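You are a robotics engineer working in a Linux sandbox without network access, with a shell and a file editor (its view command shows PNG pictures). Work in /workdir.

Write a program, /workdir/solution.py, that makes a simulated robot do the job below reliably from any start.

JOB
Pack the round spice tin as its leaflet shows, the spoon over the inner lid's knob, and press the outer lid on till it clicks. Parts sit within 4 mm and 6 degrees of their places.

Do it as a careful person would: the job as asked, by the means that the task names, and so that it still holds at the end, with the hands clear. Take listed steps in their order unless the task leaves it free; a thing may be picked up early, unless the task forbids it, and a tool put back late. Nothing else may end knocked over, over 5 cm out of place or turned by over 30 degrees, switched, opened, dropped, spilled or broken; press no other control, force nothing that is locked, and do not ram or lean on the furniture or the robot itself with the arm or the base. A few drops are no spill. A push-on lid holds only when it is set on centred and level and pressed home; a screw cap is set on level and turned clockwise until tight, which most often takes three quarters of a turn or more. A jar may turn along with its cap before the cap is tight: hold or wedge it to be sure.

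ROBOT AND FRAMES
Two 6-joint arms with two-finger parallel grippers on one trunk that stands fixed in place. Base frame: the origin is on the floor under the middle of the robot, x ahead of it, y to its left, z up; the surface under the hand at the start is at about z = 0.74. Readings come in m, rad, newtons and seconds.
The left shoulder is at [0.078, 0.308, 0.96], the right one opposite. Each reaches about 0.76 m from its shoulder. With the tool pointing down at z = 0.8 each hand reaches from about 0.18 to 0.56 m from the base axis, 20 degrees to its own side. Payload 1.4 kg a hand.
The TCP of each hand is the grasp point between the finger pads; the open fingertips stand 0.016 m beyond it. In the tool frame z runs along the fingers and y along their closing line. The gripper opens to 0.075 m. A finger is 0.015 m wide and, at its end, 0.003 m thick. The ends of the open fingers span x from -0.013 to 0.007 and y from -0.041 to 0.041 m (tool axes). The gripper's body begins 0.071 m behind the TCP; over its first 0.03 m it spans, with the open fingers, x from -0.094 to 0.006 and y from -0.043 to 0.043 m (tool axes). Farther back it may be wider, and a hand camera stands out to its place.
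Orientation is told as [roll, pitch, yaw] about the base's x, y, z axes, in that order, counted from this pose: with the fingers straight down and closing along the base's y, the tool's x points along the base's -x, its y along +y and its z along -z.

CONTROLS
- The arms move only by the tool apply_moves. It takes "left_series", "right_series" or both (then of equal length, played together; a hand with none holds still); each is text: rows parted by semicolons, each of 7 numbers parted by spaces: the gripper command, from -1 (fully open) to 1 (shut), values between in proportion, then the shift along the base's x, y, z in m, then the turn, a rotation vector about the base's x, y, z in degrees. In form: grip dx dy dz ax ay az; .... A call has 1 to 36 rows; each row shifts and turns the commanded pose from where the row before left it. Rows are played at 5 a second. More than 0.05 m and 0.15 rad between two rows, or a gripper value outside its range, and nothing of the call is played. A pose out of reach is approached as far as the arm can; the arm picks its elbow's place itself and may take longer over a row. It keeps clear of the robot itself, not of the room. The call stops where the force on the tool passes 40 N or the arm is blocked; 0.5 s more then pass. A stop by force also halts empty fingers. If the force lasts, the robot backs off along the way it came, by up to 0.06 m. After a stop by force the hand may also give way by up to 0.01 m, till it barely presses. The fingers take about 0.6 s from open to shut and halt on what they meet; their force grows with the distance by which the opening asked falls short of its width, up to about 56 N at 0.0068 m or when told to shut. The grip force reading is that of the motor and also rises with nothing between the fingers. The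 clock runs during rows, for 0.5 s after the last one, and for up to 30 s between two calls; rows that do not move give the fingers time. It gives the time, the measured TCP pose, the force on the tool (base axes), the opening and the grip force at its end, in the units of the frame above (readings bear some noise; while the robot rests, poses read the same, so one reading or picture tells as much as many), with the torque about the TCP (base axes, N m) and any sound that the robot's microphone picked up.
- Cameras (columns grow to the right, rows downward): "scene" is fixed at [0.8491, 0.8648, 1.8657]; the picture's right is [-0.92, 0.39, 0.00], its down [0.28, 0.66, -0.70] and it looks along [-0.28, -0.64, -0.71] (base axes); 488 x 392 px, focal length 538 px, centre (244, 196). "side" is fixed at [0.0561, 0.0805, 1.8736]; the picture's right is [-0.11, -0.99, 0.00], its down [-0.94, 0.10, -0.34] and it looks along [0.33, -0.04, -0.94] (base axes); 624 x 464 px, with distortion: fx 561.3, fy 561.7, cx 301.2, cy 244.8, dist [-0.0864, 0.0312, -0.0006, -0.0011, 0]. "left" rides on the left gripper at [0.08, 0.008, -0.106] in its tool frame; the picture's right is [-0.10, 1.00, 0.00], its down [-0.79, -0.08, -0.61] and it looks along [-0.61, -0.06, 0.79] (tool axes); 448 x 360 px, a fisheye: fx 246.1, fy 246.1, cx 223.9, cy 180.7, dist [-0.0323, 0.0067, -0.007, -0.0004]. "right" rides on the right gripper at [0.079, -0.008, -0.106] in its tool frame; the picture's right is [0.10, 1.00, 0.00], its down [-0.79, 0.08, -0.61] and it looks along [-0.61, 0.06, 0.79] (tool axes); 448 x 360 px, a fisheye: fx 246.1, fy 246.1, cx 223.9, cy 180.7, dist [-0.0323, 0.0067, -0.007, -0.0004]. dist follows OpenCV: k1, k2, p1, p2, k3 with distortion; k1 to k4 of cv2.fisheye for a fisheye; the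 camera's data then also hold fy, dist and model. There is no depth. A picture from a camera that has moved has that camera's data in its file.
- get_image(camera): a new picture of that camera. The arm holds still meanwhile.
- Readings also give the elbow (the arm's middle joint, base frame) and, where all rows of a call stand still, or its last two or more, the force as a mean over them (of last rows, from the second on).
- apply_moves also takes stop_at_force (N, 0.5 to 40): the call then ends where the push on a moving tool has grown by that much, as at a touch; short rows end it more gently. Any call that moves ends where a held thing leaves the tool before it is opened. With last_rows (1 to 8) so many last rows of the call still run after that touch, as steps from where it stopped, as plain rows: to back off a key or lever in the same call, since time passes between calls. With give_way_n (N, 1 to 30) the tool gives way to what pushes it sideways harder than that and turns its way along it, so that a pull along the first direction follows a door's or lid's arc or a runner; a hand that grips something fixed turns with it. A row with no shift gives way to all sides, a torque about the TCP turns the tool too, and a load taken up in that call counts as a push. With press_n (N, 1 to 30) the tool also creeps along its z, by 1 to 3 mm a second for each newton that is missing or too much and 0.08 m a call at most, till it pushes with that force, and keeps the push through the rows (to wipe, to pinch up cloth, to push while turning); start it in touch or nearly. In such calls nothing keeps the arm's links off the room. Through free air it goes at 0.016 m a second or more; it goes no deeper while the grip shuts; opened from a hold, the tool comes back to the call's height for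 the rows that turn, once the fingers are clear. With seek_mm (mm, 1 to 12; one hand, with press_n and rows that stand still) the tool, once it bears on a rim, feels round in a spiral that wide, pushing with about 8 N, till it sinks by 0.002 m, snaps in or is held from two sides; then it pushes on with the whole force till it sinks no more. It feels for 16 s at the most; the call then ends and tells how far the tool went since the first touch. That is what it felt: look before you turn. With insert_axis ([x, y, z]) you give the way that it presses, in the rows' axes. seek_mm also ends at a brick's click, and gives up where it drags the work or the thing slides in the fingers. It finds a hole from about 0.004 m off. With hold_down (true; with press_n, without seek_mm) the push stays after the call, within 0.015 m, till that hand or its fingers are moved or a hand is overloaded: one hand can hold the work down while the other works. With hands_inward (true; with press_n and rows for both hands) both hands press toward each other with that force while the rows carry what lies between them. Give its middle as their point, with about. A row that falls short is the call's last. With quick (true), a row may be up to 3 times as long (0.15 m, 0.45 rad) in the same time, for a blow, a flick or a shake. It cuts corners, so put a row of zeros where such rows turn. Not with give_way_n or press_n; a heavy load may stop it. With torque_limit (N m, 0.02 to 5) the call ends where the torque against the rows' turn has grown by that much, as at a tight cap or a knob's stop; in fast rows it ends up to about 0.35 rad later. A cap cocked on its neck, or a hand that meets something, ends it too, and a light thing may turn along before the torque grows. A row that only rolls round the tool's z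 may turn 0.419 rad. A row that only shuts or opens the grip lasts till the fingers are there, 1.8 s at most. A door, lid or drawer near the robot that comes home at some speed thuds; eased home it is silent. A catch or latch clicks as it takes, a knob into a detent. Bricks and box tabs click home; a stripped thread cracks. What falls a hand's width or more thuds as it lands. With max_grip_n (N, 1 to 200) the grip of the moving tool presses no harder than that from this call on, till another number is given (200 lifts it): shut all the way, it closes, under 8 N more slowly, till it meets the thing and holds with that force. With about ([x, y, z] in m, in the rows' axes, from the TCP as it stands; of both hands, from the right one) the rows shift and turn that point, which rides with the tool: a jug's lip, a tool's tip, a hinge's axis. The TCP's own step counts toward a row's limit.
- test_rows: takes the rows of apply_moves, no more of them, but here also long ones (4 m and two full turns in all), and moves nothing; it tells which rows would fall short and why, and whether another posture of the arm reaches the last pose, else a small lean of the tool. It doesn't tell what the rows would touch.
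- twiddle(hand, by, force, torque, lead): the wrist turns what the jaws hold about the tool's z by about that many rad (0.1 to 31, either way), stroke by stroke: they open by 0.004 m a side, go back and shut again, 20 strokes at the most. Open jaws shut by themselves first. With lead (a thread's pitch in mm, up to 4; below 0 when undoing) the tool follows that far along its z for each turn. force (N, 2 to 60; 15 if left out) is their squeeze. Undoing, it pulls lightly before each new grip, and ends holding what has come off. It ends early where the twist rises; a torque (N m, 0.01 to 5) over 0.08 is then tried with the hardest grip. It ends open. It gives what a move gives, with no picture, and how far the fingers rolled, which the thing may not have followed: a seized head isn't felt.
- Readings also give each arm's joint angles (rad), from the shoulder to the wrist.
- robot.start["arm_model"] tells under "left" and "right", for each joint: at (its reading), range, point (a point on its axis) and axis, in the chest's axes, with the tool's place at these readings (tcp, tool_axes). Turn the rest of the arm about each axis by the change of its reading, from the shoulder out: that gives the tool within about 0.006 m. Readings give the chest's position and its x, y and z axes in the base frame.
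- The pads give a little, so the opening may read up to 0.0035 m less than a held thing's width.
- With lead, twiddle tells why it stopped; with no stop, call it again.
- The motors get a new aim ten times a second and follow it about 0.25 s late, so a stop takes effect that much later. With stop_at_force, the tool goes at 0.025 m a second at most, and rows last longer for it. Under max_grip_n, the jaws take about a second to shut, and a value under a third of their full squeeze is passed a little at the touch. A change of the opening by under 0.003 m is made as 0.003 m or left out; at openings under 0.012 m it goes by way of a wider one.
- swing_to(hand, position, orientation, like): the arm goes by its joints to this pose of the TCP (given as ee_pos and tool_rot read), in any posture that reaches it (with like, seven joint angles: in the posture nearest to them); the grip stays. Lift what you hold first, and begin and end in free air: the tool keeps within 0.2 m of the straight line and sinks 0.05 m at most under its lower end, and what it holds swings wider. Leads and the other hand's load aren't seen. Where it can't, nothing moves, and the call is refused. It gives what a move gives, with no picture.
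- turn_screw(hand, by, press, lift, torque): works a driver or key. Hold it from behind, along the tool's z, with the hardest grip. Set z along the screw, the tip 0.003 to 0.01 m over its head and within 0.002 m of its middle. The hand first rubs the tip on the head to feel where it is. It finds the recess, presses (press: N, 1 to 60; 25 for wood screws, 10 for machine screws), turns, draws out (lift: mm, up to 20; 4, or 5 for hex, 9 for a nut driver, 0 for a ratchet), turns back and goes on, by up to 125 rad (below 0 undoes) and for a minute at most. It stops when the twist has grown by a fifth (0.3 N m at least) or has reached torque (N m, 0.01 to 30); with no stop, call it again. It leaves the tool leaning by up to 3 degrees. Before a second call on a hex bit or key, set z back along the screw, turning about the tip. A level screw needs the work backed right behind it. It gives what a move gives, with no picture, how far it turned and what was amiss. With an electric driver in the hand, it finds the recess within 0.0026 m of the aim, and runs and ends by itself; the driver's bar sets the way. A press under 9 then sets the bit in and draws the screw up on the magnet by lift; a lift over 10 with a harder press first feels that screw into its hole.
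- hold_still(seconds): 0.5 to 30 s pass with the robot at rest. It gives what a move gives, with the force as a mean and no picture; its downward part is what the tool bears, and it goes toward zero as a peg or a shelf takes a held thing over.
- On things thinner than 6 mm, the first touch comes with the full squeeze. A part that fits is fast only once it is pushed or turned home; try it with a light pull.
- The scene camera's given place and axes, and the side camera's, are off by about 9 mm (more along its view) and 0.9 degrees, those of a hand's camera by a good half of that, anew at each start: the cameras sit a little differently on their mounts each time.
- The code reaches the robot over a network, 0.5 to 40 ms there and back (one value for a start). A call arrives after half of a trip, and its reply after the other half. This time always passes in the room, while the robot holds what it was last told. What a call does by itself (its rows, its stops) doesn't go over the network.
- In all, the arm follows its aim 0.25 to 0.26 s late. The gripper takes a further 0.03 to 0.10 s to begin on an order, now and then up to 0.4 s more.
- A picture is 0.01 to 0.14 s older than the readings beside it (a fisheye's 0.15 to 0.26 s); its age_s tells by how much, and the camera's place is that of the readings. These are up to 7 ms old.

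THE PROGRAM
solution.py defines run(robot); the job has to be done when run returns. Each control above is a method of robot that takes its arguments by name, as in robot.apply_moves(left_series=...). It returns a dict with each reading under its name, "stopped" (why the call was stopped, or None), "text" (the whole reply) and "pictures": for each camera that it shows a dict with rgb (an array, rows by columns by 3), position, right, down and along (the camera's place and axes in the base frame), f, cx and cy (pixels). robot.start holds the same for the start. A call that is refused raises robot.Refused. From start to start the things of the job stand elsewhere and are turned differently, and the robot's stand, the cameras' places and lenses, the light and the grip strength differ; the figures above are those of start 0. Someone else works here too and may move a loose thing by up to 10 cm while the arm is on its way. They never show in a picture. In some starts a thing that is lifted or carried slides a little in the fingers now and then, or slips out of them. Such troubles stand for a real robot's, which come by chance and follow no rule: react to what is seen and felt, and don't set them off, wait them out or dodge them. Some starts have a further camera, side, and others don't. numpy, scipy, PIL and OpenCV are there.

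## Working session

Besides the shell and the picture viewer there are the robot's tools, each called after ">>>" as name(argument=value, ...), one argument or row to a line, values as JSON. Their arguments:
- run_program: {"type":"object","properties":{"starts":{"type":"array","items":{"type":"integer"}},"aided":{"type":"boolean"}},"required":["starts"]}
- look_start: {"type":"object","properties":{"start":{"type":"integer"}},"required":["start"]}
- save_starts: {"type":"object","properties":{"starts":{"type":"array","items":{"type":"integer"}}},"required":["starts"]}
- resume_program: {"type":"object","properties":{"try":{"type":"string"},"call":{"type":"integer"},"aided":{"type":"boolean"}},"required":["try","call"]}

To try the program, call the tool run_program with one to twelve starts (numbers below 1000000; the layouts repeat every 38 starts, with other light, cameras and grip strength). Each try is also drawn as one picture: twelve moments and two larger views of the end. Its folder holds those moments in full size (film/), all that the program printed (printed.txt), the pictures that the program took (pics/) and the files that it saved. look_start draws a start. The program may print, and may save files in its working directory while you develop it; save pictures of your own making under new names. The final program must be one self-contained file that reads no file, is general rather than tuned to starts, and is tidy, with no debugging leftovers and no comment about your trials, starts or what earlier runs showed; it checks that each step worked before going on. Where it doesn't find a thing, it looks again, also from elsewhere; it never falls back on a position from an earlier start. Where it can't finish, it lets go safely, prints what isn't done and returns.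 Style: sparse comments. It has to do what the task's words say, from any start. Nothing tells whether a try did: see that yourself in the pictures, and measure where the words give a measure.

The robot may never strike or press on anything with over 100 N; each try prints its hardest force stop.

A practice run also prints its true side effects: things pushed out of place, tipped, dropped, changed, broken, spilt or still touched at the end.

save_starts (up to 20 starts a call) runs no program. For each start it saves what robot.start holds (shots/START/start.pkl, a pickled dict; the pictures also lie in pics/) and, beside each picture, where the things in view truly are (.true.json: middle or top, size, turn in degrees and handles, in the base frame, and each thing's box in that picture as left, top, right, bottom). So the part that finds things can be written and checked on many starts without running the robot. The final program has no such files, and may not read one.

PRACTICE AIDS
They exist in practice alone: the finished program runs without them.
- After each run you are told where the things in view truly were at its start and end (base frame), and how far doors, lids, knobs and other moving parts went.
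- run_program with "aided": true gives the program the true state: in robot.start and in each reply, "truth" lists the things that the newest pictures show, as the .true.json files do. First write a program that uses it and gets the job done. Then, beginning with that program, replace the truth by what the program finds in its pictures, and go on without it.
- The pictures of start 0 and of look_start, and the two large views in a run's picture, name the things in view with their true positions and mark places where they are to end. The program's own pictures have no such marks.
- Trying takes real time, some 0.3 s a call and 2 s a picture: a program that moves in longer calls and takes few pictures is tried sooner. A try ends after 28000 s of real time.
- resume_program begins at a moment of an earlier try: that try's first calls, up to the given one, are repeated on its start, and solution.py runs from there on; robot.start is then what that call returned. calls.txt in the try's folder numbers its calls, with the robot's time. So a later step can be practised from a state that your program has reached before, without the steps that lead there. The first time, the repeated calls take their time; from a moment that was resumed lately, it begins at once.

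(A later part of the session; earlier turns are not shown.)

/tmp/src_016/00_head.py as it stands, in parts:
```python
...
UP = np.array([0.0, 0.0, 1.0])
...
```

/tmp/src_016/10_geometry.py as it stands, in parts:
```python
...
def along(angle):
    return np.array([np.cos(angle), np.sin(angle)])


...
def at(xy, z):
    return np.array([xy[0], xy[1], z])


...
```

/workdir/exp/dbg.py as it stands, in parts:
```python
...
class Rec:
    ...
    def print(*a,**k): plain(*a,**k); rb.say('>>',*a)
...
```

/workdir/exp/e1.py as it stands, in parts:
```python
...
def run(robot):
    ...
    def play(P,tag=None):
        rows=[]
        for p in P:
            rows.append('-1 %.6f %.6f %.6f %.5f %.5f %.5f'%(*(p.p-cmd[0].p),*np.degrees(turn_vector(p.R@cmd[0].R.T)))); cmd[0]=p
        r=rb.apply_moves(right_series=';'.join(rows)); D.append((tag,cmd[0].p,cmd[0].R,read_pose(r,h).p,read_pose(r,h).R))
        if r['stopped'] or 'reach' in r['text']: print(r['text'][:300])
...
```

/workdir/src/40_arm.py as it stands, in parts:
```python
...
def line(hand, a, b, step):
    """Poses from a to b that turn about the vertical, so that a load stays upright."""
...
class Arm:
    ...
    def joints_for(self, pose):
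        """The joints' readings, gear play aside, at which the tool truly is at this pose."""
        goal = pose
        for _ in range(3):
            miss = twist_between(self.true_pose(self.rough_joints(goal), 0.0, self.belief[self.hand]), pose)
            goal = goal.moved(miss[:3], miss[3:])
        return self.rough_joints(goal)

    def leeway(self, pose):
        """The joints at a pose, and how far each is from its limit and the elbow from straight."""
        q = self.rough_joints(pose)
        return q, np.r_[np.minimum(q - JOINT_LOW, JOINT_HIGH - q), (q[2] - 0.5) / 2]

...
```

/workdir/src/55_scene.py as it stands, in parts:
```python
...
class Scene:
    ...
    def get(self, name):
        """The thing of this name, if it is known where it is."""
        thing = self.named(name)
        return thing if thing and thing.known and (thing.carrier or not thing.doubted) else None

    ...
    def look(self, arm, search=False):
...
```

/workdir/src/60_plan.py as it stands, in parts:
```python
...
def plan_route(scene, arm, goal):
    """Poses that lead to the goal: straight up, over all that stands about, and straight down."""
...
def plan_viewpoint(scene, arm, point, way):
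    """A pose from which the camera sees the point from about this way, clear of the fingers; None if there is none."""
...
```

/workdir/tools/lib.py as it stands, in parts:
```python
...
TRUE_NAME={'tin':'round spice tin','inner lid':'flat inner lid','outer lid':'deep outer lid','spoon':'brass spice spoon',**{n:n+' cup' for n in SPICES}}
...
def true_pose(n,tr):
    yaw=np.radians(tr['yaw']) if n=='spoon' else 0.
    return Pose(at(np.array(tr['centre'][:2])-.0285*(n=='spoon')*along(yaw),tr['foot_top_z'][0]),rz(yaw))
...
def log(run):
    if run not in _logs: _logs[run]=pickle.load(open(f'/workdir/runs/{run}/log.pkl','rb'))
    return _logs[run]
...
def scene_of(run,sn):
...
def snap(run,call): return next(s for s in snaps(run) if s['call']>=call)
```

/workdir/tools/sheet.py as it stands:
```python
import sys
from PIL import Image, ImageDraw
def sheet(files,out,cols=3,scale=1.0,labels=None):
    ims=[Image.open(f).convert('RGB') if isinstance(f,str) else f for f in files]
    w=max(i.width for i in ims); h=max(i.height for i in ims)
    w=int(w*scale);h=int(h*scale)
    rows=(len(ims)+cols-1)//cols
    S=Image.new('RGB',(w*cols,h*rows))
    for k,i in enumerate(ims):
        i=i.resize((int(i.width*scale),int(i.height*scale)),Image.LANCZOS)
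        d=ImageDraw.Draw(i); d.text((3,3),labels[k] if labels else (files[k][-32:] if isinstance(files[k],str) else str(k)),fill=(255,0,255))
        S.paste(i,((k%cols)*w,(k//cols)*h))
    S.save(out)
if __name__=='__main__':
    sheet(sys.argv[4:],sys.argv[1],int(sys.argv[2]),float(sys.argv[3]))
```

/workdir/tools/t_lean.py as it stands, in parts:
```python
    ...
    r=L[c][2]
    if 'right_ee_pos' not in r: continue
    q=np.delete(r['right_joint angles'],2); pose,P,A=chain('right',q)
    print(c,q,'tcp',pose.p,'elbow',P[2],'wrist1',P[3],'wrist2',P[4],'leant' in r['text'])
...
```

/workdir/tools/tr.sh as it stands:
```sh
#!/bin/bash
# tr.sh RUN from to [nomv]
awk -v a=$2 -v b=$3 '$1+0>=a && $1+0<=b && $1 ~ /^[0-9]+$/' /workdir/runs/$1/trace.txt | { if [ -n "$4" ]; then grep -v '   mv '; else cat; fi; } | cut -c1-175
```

```bash
cd /workdir/tools; python3 - <<'E'
from lib import *
np.set_printoptions(precision=3)
for run in sorted(glob.glob('/workdir/runs/01[4-7]_*/log.pkl')):
    run=run.split('/')[-2]; L=log(run)
    for c,(n,k,r) in enumerate(L):
        for l in r.get('text','').split('\n'):
            if 'out of reach' in l: h=l.split()[0]; print(run,c,l[:200],r[h+'_joint angles'],r[h+'_ee_pos'])
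E
cd ..; tools/tr.sh 017_start33 70 92; tools/tr.sh 017_start29 366 392
```

```text
017_start33 109 left hand out of reach, approached as far as the arm can: row 8 (row 8: the arm would meet the robot's body; short by 0.004 m and 0.017 rad) [0.229, -0.08, 0.0, 2.426, 0.84, 1.578, 0.131] [0.2171, 0.2589, 0.8565]
017_start9 723 right hand out of reach, approached as far as the arm can: row 18 (row 18: joint 4 at its end (1 is at the shoulder); short by 0.007 m and 0.122 rad) [0.339, 1.157, 0.0, 0.564, 1.532, 1.475, 0.721] [0.4732, -0.1072, 0.8569]
 70 l set_down<fetch         fenug est[-51.4 170.8  53.2] m0.70/0.80 tilt0.7 err[ -0.4  -0.2   2.2] t1 F[ -0.2   0.2   0.4] w53.9 0.3s 
 71   mv land miss [ -2.5  -0.9  -1.2] z 4 Fz -0.2
 72 l land<set_down          fenug est[-53.3 171.4   3.2] m0.94/0.87 tilt0.9 err[ -0.3  -0.6   2.2] t1 F[ -0.4  -0.7  -0.2] w53.9 0.2s 
 73   mv land miss [ -2.5  -0.5   0.5] z 1 Fz 4.6
 75   mv release miss [  2.8  -0.1   3.6] z 90 Fz -1.0
 76 l release<set_down<fetch fenug est[-52.8 171.5   0.3] m1.00/0.88 err[  0.2  -0.5   0.3] t0 F[  0.3   0.6  -1.0] w71.9 0.3s 
 76 PLAN fenugreek right cost 3.2 pitch 8 turned 38 yaw 109 x 0.000 spot None
 78   mv travel miss [  0.6   0.7  -3.0] z 221 Fz -0.5
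 79   mv travel miss [ -1.1   0.9   3.2] z 93 Fz 0.8
 80 r check<take<fetch       fenug est[-52.6 171.5   0.3] m1.00/1.00 err[  0.4  -0.5   0.3] t0 F[ -1.2  -2.5   0.8] w75.0 0.2s 
 81   mv take miss [  0.8   0.5   0.9] z 51 Fz 0.3
 82 r check<take<fetch       fenug est[-52.6 171.6   0.3] m1.00/1.00 err[  0.4  -0.4   0.3] t0 F[ -0.4  -1.1   0.3] w75.0 0.2s 
 83   mv take miss [  3.2   0.9   1.9] z 37 Fz 0.5
 84   mv settle miss [ -0.5   0.7  -1.8] z 33 Fz -0.7
 86   mv take miss [ -0.6  -0.3  -1.9] z 70 Fz -1.0
 87 r take<fetch             fenug est[-52.5 170.7  69.9] m0.97/1.00 tilt0.3 err[  0.5  -0.3  -0.1] t0 F[  0.3   0.2  -1.0] w54.7 0.3s 
 88   mv travel miss [  0.9   1.8  -3.7] z 64 Fz -0.3
 89 r                        fenug est[ 26.0 -49.8  64.7] m1.00/0.89 tilt0.6 err[ -1.0   0.2  -0.3] t1 F[ -1.6  -0.2  -0.3] w54.7 0.1s 
 90   mv settle miss [  3.1   1.8   4.0] z 65 Fz -0.1
 91   mv settle miss [  1.5   0.9   0.5] z 61 Fz -0.6
 92   mv settle miss [ -1.4   0.1   0.4] z 61 Fz -0.7
366   mv free_han miss [  1.3  -0.1   1.7] z 116 Fz 0.1
368   mv travel miss [ -0.0  -1.2   2.5] z 143 Fz -0.1
369 r inspect<search_near<lo  F[  0.2   0.6  -0.1] w74.9 1.8s ?tin:0.43 ?chill:0.00 ?cumin:0.00 ?salt:0.00 ?fenug:0.00 ?coria:0.43
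370   mv travel miss [  1.2  -2.5   0.9] z 140 Fz 0.2
371 r inspect<search_near<lo  F[ -3.0  -0.8   0.2] w74.9 1.6s ?chill:0.00 ?cumin:0.00 ?salt:0.06 ?fenug:0.02
372   mv travel miss [ -3.2   0.5   0.9] z 144 Fz 0.0
373 r inspect<search_near<lo  F[  1.8   0.8   0.0] w74.9 1.5s ?tin:0.43 ?chill:0.00 ?cumin:0.00 ?salt:0.00 ?fenug:0.00
374   mv travel miss [  4.1  -0.6   5.1] z 145 Fz -0.1
375 r inspect<search_near<lo  F[  2.4   1.8  -0.1] w74.9 1.5s ?chill:0.00 ?cumin:0.00 ?salt:0.00 ?fenug:0.02
375 >>   fallen inner lid 376 n4 0.62 tilt 1 dir 177 err[ -0.2  -0.8   0.7] true tilt 0
376   mv travel miss [  4.6  -1.3   0.6] z 161 Fz 0.0
377 r inspect<search_near<lo  F[  1.9   0.1   0.0] w74.9 1.6s ?chill:0.00 ?cumin:0.00 ?salt:0.00 ?fenug:0.02
378   mv travel miss [ 32.1  -4.3   0.5] z 188 Fz -2.9
378 >> inner lid: the right arm was stopped on its way (None)
379   mv travel miss [  1.1   0.7   2.0] z 143 Fz 0.2
380 r inspect<search_near<lo  F[  4.9   0.2   0.2] w74.9 1.6s ?tin:0.42 ?chill:0.00 ?cumin:0.00 ?salt:0.00 ?fenug:0.00 ?coria:0.42
381   mv travel miss [ -0.2  -2.0   0.9] z 141 Fz -0.1
382 r inspect<search_near<lo  F[ -3.3   0.9  -0.1] w74.9 1.5s ?tin:0.26 ?chill:0.00 ?cumin:0.00 ?salt:0.00 ?fenug:0.00
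383   mv travel miss [ -1.8   2.6  -0.9] z 142 Fz -0.5
384 r inspect<search_near<lo  F[ -1.8  -0.7  -0.5] w74.9 1.3s ?chill:0.00 ?cumin:0.00 ?salt:0.00 ?fenug:0.00
385   mv travel miss [ -0.6  -1.0   1.5] z 120 Fz 0.2
386 r inspect<search_near<lo  F[  2.1  -0.5   0.2] w74.9 1.9s ?tin:0.43 ?chill:0.00 ?cumin:0.00 ?salt:0.00 ?fenug:0.02
386 >>   fallen inner lid 387 n4 0.53 tilt 1 dir -20 err[  0.2   0.4   0.7] true tilt 0
387   mv travel miss [ -0.7  -3.1  -1.5] z 203 Fz -1.1
388 r inspect<search_near<lo  F[ -3.6  -1.0  -1.1] w74.9 1.7s ?chill:0.00 ?cumin:0.00 ?salt:0.04 ?fenug:0.02
389   mv travel miss [ -0.7  -1.7  -0.5] z 160 Fz -0.6
390 r inspect<search_near<lo  F[ -2.7  -1.8  -0.6] w74.9 1.9s ?chill:0.00 ?cumin:0.00 ?salt:0.00 ?fenug:0.00
391   mv travel miss [ 33.8  -5.4  -1.3] z 186 Fz -2.2
391 >> inner lid: the right arm was stopped on its way (None)
392   mv travel miss [ -1.1   0.8   1.4] z 142 Fz 1.1
```

```bash
cd /workdir/tools; python3 - <<'E'
from lib import *
np.set_printoptions(precision=3)
run='017_start29'; L=log(run)
for c in (376,378,391): r=L[c][2]; print(r['right_joint angles'],r['right_ee_pos'],r['right_tool_rot'],len(L[c][1]['right_series'].split(';')))
print(L[378][1]['right_series'].replace('; ','\n'))
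sn=snap(run,377); S,arm=scene_of(run,sn); S.look(arm)
t=sn['truth'][TRUE_NAME['inner lid']]; mid=np.array(t['centre'])+.009*UP; axis=at(along(np.radians(177)),0)
pose=plan_viewpoint(S,arm,mid,UP-axis); print(pose.p,arm.leeway(pose),arm.joints_for(pose))
R=plan_route(S,arm,pose)
for a,b in zip([arm.pose,*R],R):
    for p in line('right',a,b,.045): print(p.p,arm.joints_for(p),(arm.true_pose(arm.joints_for(p),0.,arm.belief['right']).p-p.p)*1000)
E
```

```text
[0.562, 0.627, 0.0, 1.213, 0.979, 1.538, -0.112] [0.4506, -0.0537, 0.9248] [-0.003, -0.325, 0.679] 15
[0.141, 0.937, 0.0, 0.654, 1.342, 1.311, 1.567] [0.5673, -0.1415, 0.952] [0.213, 0.253, -1.372] 25
[0.141, 0.953, 0.0, 0.634, 1.344, 1.312, 1.569] [0.5702, -0.1411, 0.9503] [0.218, 0.253, -1.372] 22
-1.0000 0.003950 -0.001883 -0.004739 -0.8015 0.3810 -0.6391
-1.0000 0.000000 0.000000 0.000000 0.0000 0.0000 0.0000
-1.0000 -0.003594 -0.008330 0.002809 -0.4787 0.8220 -4.1396
-1.0000 -0.003594 -0.008330 0.002809 -0.4787 0.8220 -4.1396
-1.0000 -0.005952 -0.009186 0.000681 -0.2869 1.7343 -7.0383
-1.0000 -0.005924 -0.009254 0.000689 -0.1181 1.8029 -7.0217
-1.0000 -0.005904 -0.009325 0.000709 0.0605 1.8477 -7.0066
-1.0000 -0.005936 -0.009317 0.000746 0.2729 1.8834 -6.9871
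-1.0000 -0.007288 -0.006584 0.001118 1.3913 2.3859 -6.8048
-1.0000 -0.005811 -0.009510 0.000932 0.5821 1.9307 -6.9729
-1.0000 -0.005810 -0.009583 0.000994 0.7741 1.8735 -6.9626
-1.0000 -0.005816 -0.009654 0.001058 0.9608 1.7917 -6.9533
-1.0000 0.010873 0.000617 -0.003519 0.4055 1.3462 -3.4716
-1.0000 0.010731 0.000143 -0.004113 0.3745 1.3530 -3.4851
-1.0000 0.017343 -0.000728 0.001597 1.2716 1.5285 -6.9621
-1.0000 0.017278 -0.000731 0.001727 1.4472 1.3971 -6.9521
-1.0000 0.017210 -0.000729 0.001863 1.6065 1.2477 -6.9422
-1.0000 0.017141 -0.000721 0.002003 1.7472 1.0826 -6.9323
-1.0000 0.017071 -0.000705 0.002145 1.8675 0.9045 -6.9225
-1.0000 0.017000 -0.000681 0.002285 1.9658 0.7164 -6.9130
-1.0000 0.016931 -0.000649 0.002420 2.0408 0.5214 -6.9041
-1.0000 0.000000 0.000000 0.000000 0.0000 0.0000 0.0000
-1.0000 0 0 0 0 0 0
-1.0000 0 0 0 0 0 0
-1.0000 0 0 0 0 0 0
[ 0.535 -0.151  0.942] (array([0.138, 0.899, 0.707, 1.446, 1.308, 1.56 ]), array([2.721, 1.16 , 0.672, 0.09 , 1.273, 0.499, 0.103])) [0.143 0.915 0.691 1.458 1.317 1.568]
[ 0.455 -0.068  0.917] [ 0.558  0.628  1.213  0.979  1.537 -0.112] [0. 0. 0.]
[ 0.449 -0.077  0.918] [ 0.547  0.614  1.229  1.004  1.564 -0.002] [ 0.  0. -0.]
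[ 0.443 -0.086  0.92 ] [0.533 0.601 1.244 1.032 1.584 0.105] [ 0.  0. -0.]
[ 0.436 -0.095  0.921] [0.515 0.588 1.259 1.061 1.598 0.21 ] [ 0.  0. -0.]
[ 0.43  -0.104  0.923] [0.495 0.573 1.277 1.088 1.605 0.314] [ 0.  0. -0.]
[ 0.424 -0.113  0.924] [0.471 0.557 1.3   1.114 1.605 0.414] [ 0.  0. -0.]
[ 0.418 -0.123  0.926] [0.445 0.538 1.327 1.136 1.6   0.512] [ 0.  0. -0.]
[ 0.412 -0.132  0.927] [0.416 0.515 1.359 1.153 1.589 0.606] [ 0.  0. -0.]
[ 0.406 -0.141  0.929] [0.383 0.489 1.398 1.166 1.574 0.698] [ 0.  0. -0.]
[ 0.4  -0.15  0.93] [0.348 0.459 1.441 1.173 1.555 0.786] [ 0.  0. -0.]
[ 0.417 -0.15   0.932] [0.315 0.526 1.34  1.225 1.532 0.876] [ 0.  0. -0.]
[ 0.434 -0.15   0.933] [0.283 0.592 1.239 1.275 1.506 0.967] [ 0.  0. -0.]
[ 0.45  -0.15   0.935] [0.254 0.654 1.138 1.321 1.477 1.06 ] [ 0.  0. -0.]
[ 0.467 -0.15   0.936] [0.227 0.715 1.038 1.363 1.446 1.155] [ 0.  0. -0.]
[ 0.484 -0.15   0.937] [0.202 0.772 0.942 1.4   1.413 1.253] [0. 0. 0.]
[ 0.501 -0.15   0.939] [0.18  0.825 0.85  1.429 1.38  1.354] [0. 0. 0.]
[ 0.518 -0.15   0.94 ] [0.16  0.874 0.765 1.45  1.348 1.459] [ 0. -0.  0.]
[ 0.535 -0.151  0.942] [0.143 0.915 0.691 1.458 1.317 1.568] [-0. -0.  0.]
[ 0.535 -0.151  0.942] [0.143 0.915 0.691 1.458 1.317 1.568] [-0. -0.  0.]
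```

```bash
cd /workdir; ls; wc -l src/*.py; cat src/00_head.py src/10_geometry.py src/20_picture.py
```

```text
exp
pics
runs
shots
solution.py
src
start0
tools
view
   17 src/00_head.py
  134 src/10_geometry.py
  287 src/20_picture.py
  246 src/30_belief.py
  193 src/40_arm.py
  183 src/50_view.py
  261 src/55_scene.py
  209 src/60_plan.py
  224 src/70_job.py
  186 src/80_pack.py
   10 src/90_run.py
 1950 total
"""Pack the round spice tin: seven cups, the inner lid, the spoon and the outer lid."""
import collections
import copy
import itertools

import cv2
import numpy as np
from scipy.optimize import linear_sum_assignment
from scipy.spatial.transform import Rotation

TABLE = 0.74
UP = np.array([0.0, 0.0, 1.0])
DOWN_POSE = np.diag([-1.0, 1.0, -1.0])
SIDE = {"right": 1.0, "left": -1.0}
OPEN = 0.075
FINGERTIP = np.array([0.002, 0.0, 0.016])


# ---------------------------------------------------------------- geometry

def rx(a):
    c, s = np.cos(a), np.sin(a)
    return np.array([[1, 0, 0], [0, c, -s], [0, s, c]])


def ry(a):
    c, s = np.cos(a), np.sin(a)
    return np.array([[c, 0, s], [0, 1, 0], [-s, 0, c]])


def rz(a):
    c, s = np.cos(a), np.sin(a)
    return np.array([[c, -s, 0], [s, c, 0], [0, 0, 1]])


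def turn(vector):
    return cv2.Rodrigues(np.asarray(vector, float))[0]


def turn_vector(R):
    return Rotation.from_matrix(R).as_rotvec()


def norm(v):
    return float(np.linalg.norm(v))


def unit(v):
    return v / (np.linalg.norm(v, axis=-1, keepdims=True) + 1e-12)


def wrap(a):
    return (a + np.pi) % (2 * np.pi) - np.pi


def along(angle):
    return np.array([np.cos(angle), np.sin(angle)])


def bearing(v):
    return float(np.arctan2(v[1], v[0]))


def at(xy, z):
    return np.array([xy[0], xy[1], z])


def circle(radius, z, n):
    a = (np.arange(n) + 0.5) * 2 * np.pi / n
    return np.stack([radius * np.cos(a), radius * np.sin(a), np.full(n, z)], 1)


def tilt(R):
    return float(np.arccos(np.clip(R[2, 2], -1, 1)))


def tool_axes(heading, pitch=0.0):
    """Fingers down, then leant by pitch so that they point toward the heading."""
    return rz(heading) @ ry(-pitch) @ DOWN_POSE


class Pose:
    def __init__(self, p, R=np.eye(3)):
        self.p, self.R = np.array(p, float), np.array(R, float)

    def __matmul__(self, other):
        return Pose(self.out(other.p), self.R @ other.R)

    def inv(self):
        return Pose(-self.R.T @ self.p, self.R.T)

    def out(self, points):
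        return points @ self.R.T + self.p

    def into(self, points):
        return (points - self.p) @ self.R

    def moved(self, shift, rotation=(0, 0, 0)):
        return Pose(self.p + shift, turn(rotation) @ self.R)


# ---------------------------------------------------------------- arm model

JOINT_LOW = np.array([-2.583, -1.5359, 0.0349, -1.5359, 0.0349, -2.0595])
JOINT_HIGH = np.array([3.019, 2.0595, 3.0543, 1.5359, 3.1067, 2.0595])
UPPER_ARM, FOREARM, WRIST = 0.264, np.array([-0.06, 0.0, 0.245]), 0.074
HAND = np.array([0.044, 0.0, 0.1662])


def shoulder(hand):
    return np.array([0.06, -0.3 * SIDE[hand], 0.96])


def chain(hand, q):
    """The tool's pose, and a point on each joint's axis with that axis."""
    s = SIDE[hand]
    p, R = shoulder(hand), rz(s * q[0])
    points, axes = [p], [s * UP]
    for angle, link in zip(q[1:4], ([0.02, 0, 0], [0, 0, UPPER_ARM], FOREARM)):
        p = p + R @ link
        R = R @ ry(angle)
        points.append(p)
        axes.append(R[:, 1])
    p = p + WRIST * R[:, 2]
    R = R @ rx(s * (q[4] - np.pi / 2))
    points += [p, p]
    axes += [s * R[:, 0], s * R[:, 2]]
    R = R @ rz(s * q[5])
    return Pose(p + R @ HAND, R), np.array(points), np.array(axes)


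def forward(hand, q):
    return chain(hand, q)[0]


def inverse(hand, pose):
    """The joints for a pose; the elbow is straight if that is out of reach."""
    s = SIDE[hand]
    w = pose.p - pose.R @ HAND - shoulder(hand)
    swing = bearing(w)
    M = rz(-swing) @ pose.R
    slope, lean = np.arctan2(M[0, 2], M[2, 2]) % (2 * np.pi), -np.arcsin(M[1, 2])
    roll = bearing((rx(-lean) @ ry(-slope) @ M)[:, 0])
    u, v = norm(w[:2]) - 0.02 - WRIST * np.sin(slope), w[2] - WRIST * np.cos(slope)
    length = norm(FOREARM)
    c = np.clip((u * u + v * v - UPPER_ARM ** 2 - length ** 2) / (2 * UPPER_ARM * length), -1, 1)
    bend = np.arccos(c)
    q2 = np.arctan2(u, v) - np.arctan2(length * np.sin(bend), UPPER_ARM + length * c)
    q3 = bend + np.arctan2(-FOREARM[0], FOREARM[2])
    return np.array([s * swing, q2, q3, slope - q2 - q3, np.pi / 2 + s * lean, s * roll])


# ---------------------------------------------------------------- pictures

# One finger in the tool frame, y counted from its inner face: outer edge, end, inner edge.
FINGER_OUTLINE = np.array([
    [4.9, 15.7, -24], [5.4, 11.7, -16], [5.8, 8.0, -8], [6.3, 6.2, 0], [7.3, 2.6, 16], [7.3, 0, 16],
    [-3.5, 0, 16], [-11.2, 0, 8], [-17.7, 0, 0], [-23.0, 0, -8]]) / 1000
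FINGER_TIP_HULL = np.vstack([FINGER_OUTLINE, [[5, 0, -24], [-34, 0, -24]] / np.array(1000)])
FINGER_ROOT_HULL = np.array([
    [5, 16, -24], [5, 0, -24], [-34, 0, -24], [5, 27, -52], [5, 0, -66], [5, 27, -64],
    [-90, 0, -60], [-90, 20, -66]]) / 1000
FINGER_BLUR = np.array([-0.0005, 0.0, -0.002])
BODY_HULL = np.array([[x, y, z] for x in (-94, 8) for y in (-50, 0, 50) for z in (-67, -100)]) / 1000


def camera_mount(hand):
    s = SIDE[hand]
    look = unit(np.array([-0.6094, 0.06 * s, 0.7906]))
    right = np.array([0.0979 * s, 0.9952, 0.0])
    right = unit(right - look * (look @ right))
    return Pose([0.0795, -0.0079 * s, -0.107], np.stack([right, np.cross(look, right), look], 1))


# Brightness, warmth and greenness from log colours, so that shade changes only the first.
FEATURES = np.array([[1 / 3, 1, -1], [1 / 3, 0, 2], [1 / 3, -1, -1]], np.float32)
BRIGHTER, DARKER, WARMER = (1, 0, 0), (-1, 0, 0), (0, 1, 0)
BLUER = (1, -0.5, -1 / 6)


def sample(image, uv):
    uv = uv.astype(np.float32)
    flat = uv if uv.ndim == 3 else uv.reshape(1, -1, 2)
    out = cv2.remap(image, flat, None, cv2.INTER_LINEAR, borderMode=cv2.BORDER_REPLICATE)
    return out.reshape(uv.shape[:-1] + image.shape[2:])


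class Picture:
    def __init__(self, data):
        self.rgb = np.asarray(data["rgb"], np.float32)
        self.smooth = cv2.GaussianBlur(self.rgb, (0, 0), 0.7)
        self.level = cv2.GaussianBlur(self.rgb, (0, 0), 3.0) + 14
        self.pose = Pose(data["position"], np.stack([data["right"], data["down"], data["along"]], 1))
        self.f = np.array([data["f"], data.get("fy", data["f"])])
        self.centre = np.array([data["cx"], data["cy"]])
        self.model, self.dist = data.get("model"), data.get("dist")
        self.fields, self.free = {}, np.zeros(self.rgb.shape[:2], np.uint8)
        self.free[2:-2, 2:-2] = 1
        if self.model == "fisheye":
            v, u = np.indices(self.free.shape)
            self.free[np.hypot(u - self.centre[0], v - self.centre[1]) > 0.97 * self.f[0]] = 0

    def pixels(self, C):
        """Picture coordinates of points given in the camera's frame."""
        if self.model == "fisheye":
            r = np.hypot(C[..., 0], C[..., 1]) + 1e-12
            t = np.minimum(np.arctan2(r, C[..., 2]), 1.4)
            s, k = t * t, self.dist
            plane = C[..., :2] * (t * (1 + s * (k[0] + s * (k[1] + s * (k[2] + s * k[3])))) / r)[..., None]
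        else:
            plane = C[..., :2] / np.maximum(C[..., 2:], 1e-3)
            if self.dist is not None:
                k1, k2, p1, p2, k3 = self.dist
                x, y = plane[..., 0], plane[..., 1]
                s = np.minimum(x * x + y * y, 1.0)
                k = 1 + s * (k1 + s * (k2 + s * k3))
                plane = np.stack([x * k + 2 * p1 * x * y + p2 * (s + 2 * x * x),
                                  y * k + 2 * p2 * x * y + p1 * (s + 2 * y * y)], -1)
        return plane * self.f + self.centre

    def project(self, points):
        return self.pixels(self.pose.into(points))

    def cells(self, uv):
        """Row and column of the nearest pixels."""
        return tuple(np.clip(uv[..., 1 - k] + 0.5, 0, self.free.shape[k] - 1).astype(int) for k in (0, 1))

    def shows(self, uv):
        return self.free[self.cells(uv)] > 0

    def edge_field(self, contrast, blur):
        """For each pixel and each of 16 directions: is there an edge of that contrast near?"""
        if (contrast, blur) not in self.fields:
            slope = np.stack([cv2.Sobel(self.smooth, cv2.CV_32F, *d) / 8 / self.level @ FEATURES
                              for d in ((1, 0), (0, 1))], -1)
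            ways = circle(1.0, 0.0, 16) @ rz(np.pi / 16)
            if contrast is not None:
                slope = np.array(contrast, np.float32, ndmin=2) @ slope
            across, power = slope @ ways[:, :2].T.astype(np.float32), (slope ** 2).sum((2, 3))[..., None]
            share = ((across if contrast is None else np.maximum(across, 0)) ** 2).sum(2) / (power + 1e-9)
            field = (share ** 4 - (0.2 if contrast is None else 0.1)) * power / (power + 0.05 ** 2)
            self.fields[contrast, blur] = cv2.GaussianBlur(field * self.free[..., None], (0, 0), blur)
        return self.fields[contrast, blur]

    def cover(self, C):
        """Blank out what the convex body with the corners C (camera frame) hides."""
        if C[:, 2].min() < 0.005:
            return
        C = np.concatenate([C * k + C[:, None] * (1 - k) for k in (0.25, 0.5)]).reshape(-1, 3) if len(C) < 20 else C
        hull = cv2.convexHull(np.round(self.pixels(C)).astype(np.int32))
        cv2.fillConvexPoly(self.free, hull, 0)
        cv2.polylines(self.free, [hull], True, 0, 5)

    def cover_gripper(self, mount, width):
        self.cover(mount.into(BODY_HULL))
        for side, hull in itertools.product((-1, 1), (FINGER_TIP_HULL, FINGER_ROOT_HULL)):
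            self.cover(mount.into((hull + [0, width / 2, 0]) * [1, side, 1]))


class Outline:
    """Points of an edge in a body's frame, with its direction there and the way out across it.

    contrast weighs the change of the colour features outward (of several the strongest counts, None takes
    any change), and blur shifts the edge, in pixels. facing bounds how squarely a point may face the eye,
    going by the way out or by the normals of the faces that meet there. An outline that does not tell
    helps a fit, but is no evidence that the thing is there. A thin one is a line rather than a step.
    """

    def __init__(self, points, tangents, outward, contrast=None, facing=(-1, 1), blur=0.0,
                 tells=True, normals=None, thin=False):
        self.points, self.tangents, self.outward, self.thin = points, tangents, outward, thin
        self.normals = np.array([np.broadcast_to(normal, points.shape) for normal in normals or [outward]])
        self.contrast, self.facing, self.blur, self.tells = contrast, facing, blur, tells

    def only(self, keep):
        part = copy.copy(self)
        part.points, part.tangents, part.outward = self.points[keep], self.tangents[keep], self.outward[keep]
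        part.normals = self.normals[:, keep]
        return part

    def faces(self, eye):
        way = unit(eye[..., None, :] - self.points)
        facing = np.max([(way * normal).sum(-1) for normal in self.normals], 0)
        return (facing >= self.facing[0]) & (facing <= self.facing[1])


def round_outline(radius, z, n, x=0.0, **kind):
    """A circle's outline; a radius below zero makes it that of a hole."""
    outward = circle(1.0, 0.0, n)
    return Outline(circle(radius, z, n) + [x, 0, 0], np.cross(UP, outward), outward, **kind)


def straight_outline(segments, spacing, **kind):
    """The outline of segments (from, to, outward)."""
    pieces = []
    for a, b, outward in np.array(segments, float):
        n = max(2, int(norm(b - a) / spacing))
        pieces += [(a + (b - a) * (k + 0.5) / n, unit(b - a), outward) for k in range(n)]
    return Outline(*np.array(pieces).transpose(1, 0, 2), **kind)


def edge_normals(picture, outline, C, R):
    """Pixels and outward normals of an outline whose points are at C and axes are R in the camera frame."""
    uv = picture.pixels(C)
    turned = np.swapaxes(R, -1, -2)
    normal = unit(picture.pixels(C + 1e-4 * outline.tangents @ turned) - uv)[..., ::-1] * [1, -1]
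    side = (np.cross(outline.tangents, outline.outward) @ turned * C).sum(-1)
    return uv, normal * -np.sign(side)[..., None]


def edge_profiles(picture, outline, pose, reach):
    """Edge strength along the outline's normals in the picture; pose is the body's in the camera frame."""
    C = pose.out(outline.points)
    uv, normal = edge_normals(picture, outline, C, pose.R)
    tangent = normal[:, ::-1] * [1, -1]
    steps = np.arange(-np.ceil(2 * reach) / 2, reach + 0.1, 0.5)
    line = uv[:, None] + (steps[:, None] + outline.blur) * normal[:, None]
    taps = ((-1.4, -0.5), (0, 1), (1.4, -0.5)) if outline.thin else ((-0.6, -1 / 2.4), (0.6, 1 / 2.4))
    change = sum(weight * sample(picture.smooth, line + (k * tangent + across * normal)[:, None])
                 for k in (-1, 1) for across, weight in taps)
    change = (change / sample(picture.level, line)) @ FEATURES
    if outline.contrast is None:
        power = np.linalg.norm(change, axis=-1)
    else:
        power = np.maximum((change @ np.array(outline.contrast, np.float32, ndmin=2).T).max(-1), 0)
    seen = picture.shows(uv) & (C[:, 2] > 0.01)
    return uv, normal, steps, power * picture.shows(line) * seen[:, None], seen


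def edge_votes(picture, outlines, p, R, blur, turning=False):
    """For many poses (p, R, camera frame) at once: the mean support of the outlines, 0 to 1.

    With turning, only the points count that face the eye in each pose.
    """
    if len(p) > 2000:
        R = np.broadcast_to(R, (len(p), 3, 3))
        return np.concatenate([edge_votes(picture, outlines, p[k:k + 2000], R[k:k + 2000], blur, turning)
                               for k in range(0, len(p), 2000)])
    total, seen, count = 0.0, 0, 0
    for outline in outlines:
        C = outline.points @ np.swapaxes(R, -1, -2) + p[:, None]
        faces = outline.faces(-(p[:, None] @ R)[:, 0]) if turning else np.ones(C.shape[:2], bool)
        uv, normal = edge_normals(picture, outline, C, R)
        field, (v, u) = picture.edge_field(outline.contrast, blur), picture.cells(uv)
        way = np.round(np.arctan2(normal[..., 1], normal[..., 0]) / (2 * np.pi) * 16).astype(int) % 16
        shown = faces & (picture.free[v, u] > 0) & (C[..., 2] > 0.01)
        total, seen, count = total + (field[v, u, way] * shown).sum(1), seen + shown.sum(1), count + faces.sum(1)
    return total / np.maximum(seen, 0.7 * count)


def patch_votes(picture, patch, likeness, p, R):
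    """For many poses at once: the likeness, 0 to 1, summed over the share of a patch that is in sight."""
    cells = picture.cells(picture.pixels(patch.points @ np.swapaxes(R, -1, -2) + p[:, None]))
    shown = patch.faces(-(p[:, None] @ R)[:, 0]) & (picture.free[cells] > 0)
    return (likeness[cells] * shown).mean(1)


def twist_between(a, b):
    return np.r_[b.p - a.p, cv2.Rodrigues(b.R @ a.R.T)[0][:, 0]]


class Fit:
    """Fit of outlines to the edges in one picture, under a Gaussian prior of the unknowns x.

    poses(x) gives the pose in the camera's frame for each outline. Each outline may also be
    off by a fraction of a pixel as a whole, in size and place.
    """

    def __init__(self, picture, outlines, poses, mean, covariance, start=None, widest=12.0):
        n, root = len(mean), np.linalg.cholesky(covariance)
        z = np.zeros(n + 3 * len(outlines))
        if start is not None:
            z[:n] = np.linalg.solve(root, start - mean)
        x = mean + root @ z[:n]
        here = poses(x)
        slopes = np.array([[twist_between(a, b) for a, b in zip(here, poses(x + step))] for step in root.T * 0.1]) * 10
        doubt = [np.sqrt(np.mean((self.measure(picture, outline, pose, 1)[0] @ slopes[:, i].T) ** 2) * n)
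                 for i, (outline, pose) in enumerate(zip(outlines, here))]
        reaches = np.clip(2 * np.array(doubt) + 1.5, 2, widest)
        for _ in range(int(np.log(reaches.max() / 2) / 0.35) + 3):
            rows = []
            for i, (outline, pose) in enumerate(zip(outlines, poses(mean + root @ z[:n]))):
                J, normal, offset, weight, seen = self.measure(picture, outline, pose, reaches[i])
                own = np.zeros((len(J), len(z) - n))
                own[:, 3 * i:3 * i + 3] = np.c_[np.full(len(J), 0.25), 0.15 * normal]
                rows.append((np.c_[J @ slopes[:, i].T, own], offset - own @ z[n:], weight, seen))
            J, offset, weight = (np.concatenate([row[k] for row in rows]) for k in range(3))
            scale, step = np.repeat(reaches, [len(row[0]) for row in rows]), np.zeros(len(z))
            for share in (1, 0.5, 0.3, 0.3):
                w = weight / (1 + ((offset - J @ step) / (share * scale)) ** 2) ** 2
                H = J.T @ (w[:, None] * J) + np.eye(len(z))
                step = np.linalg.solve(H, J.T @ (w * offset) - z)
            z, reaches = z + step, np.maximum(0.7 * reaches, 2)
        self.x, self.strain = mean + root @ z[:n], float(z @ z)
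        self.covariance = root @ np.linalg.inv(H)[:n, :n] @ root.T
        self.seen = np.array([row[3].sum() for row in rows])
        self.found = np.array([((np.abs(o - j @ step) < 0.9) & (w > 0.25)).sum() for j, o, w, _ in rows])
        self.match = self.found / np.maximum(self.seen, 1)

    @staticmethod
    def measure(picture, outline, pose, reach):
        uv, normal, steps, power, seen = edge_profiles(picture, outline, pose, reach + 1)
        peak = np.zeros_like(power)
        peak[:, 1:-1] = power[:, 1:-1] * (power[:, 1:-1] > power[:, :-2]) * (power[:, 1:-1] >= power[:, 2:])
        k = np.clip((np.sqrt(peak) * np.exp(-(steps / reach) ** 2)).argmax(1), 1, len(steps) - 2)
        i = np.arange(len(k))
        before, top, after = power[i, k - 1], power[i, k], power[i, k + 1]
        offset = steps[k] + 0.25 * np.clip((after - before) / (2 * top - before - after + 1e-9), -1, 1)
        weight = peak[i, k] ** 2 / (peak[i, k] ** 2 + 0.05 ** 2) * (before * after > 0)
        C = pose.out(outline.points)
        slope = np.stack([((picture.pixels(C + step) - uv) * normal).sum(1) for step in np.eye(3) * 1e-5], 1) * 1e5
        return np.c_[slope, np.cross(C - pose.p, slope)], normal, offset, weight, seen


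def finger_outline(side, width):
    corners = (FINGER_OUTLINE + [0, width / 2, 0]) * [1, side, 1]
    segments = [(a, b, [0, side * np.sign(b[2] - a[2]), a[2] == b[2]])
                for a, b in zip(corners, corners[1:]) if norm((b - a)[1:]) > 0]
    return straight_outline(segments, 0.002, contrast=BRIGHTER)


def calibrate_mount(hand, picture, width):
    """The camera's true pose in the tool frame, from the outline of the open fingers."""
    nominal = camera_mount(hand)
    fingers = [finger_outline(side, width) for side in (-1, 1)]

    def poses(x):
        return [nominal.moved(x[:3], x[3:]).inv()] * 2

    def votes(shift):
        pose = nominal.moved(shift).inv()
        return sum(np.minimum(edge_profiles(picture, f, pose, 2)[3].max(1), 0.2).sum() for f in fingers)

    grid = np.arange(-0.014, 0.0141, 0.002)
    shifts = [nominal.R @ [u, v, w] for u in grid for v in grid for w in (-0.007, 0, 0.007)]
    fit = Fit(picture, fingers, poses, np.zeros(6), np.diag([0.005] * 3 + [0.003] * 3) ** 2,
              np.r_[max(shifts, key=votes), 0, 0, 0], 5)
    return nominal.moved(fit.x[:3] + FINGER_BLUR, fit.x[3:]), float(fit.match.mean())
```

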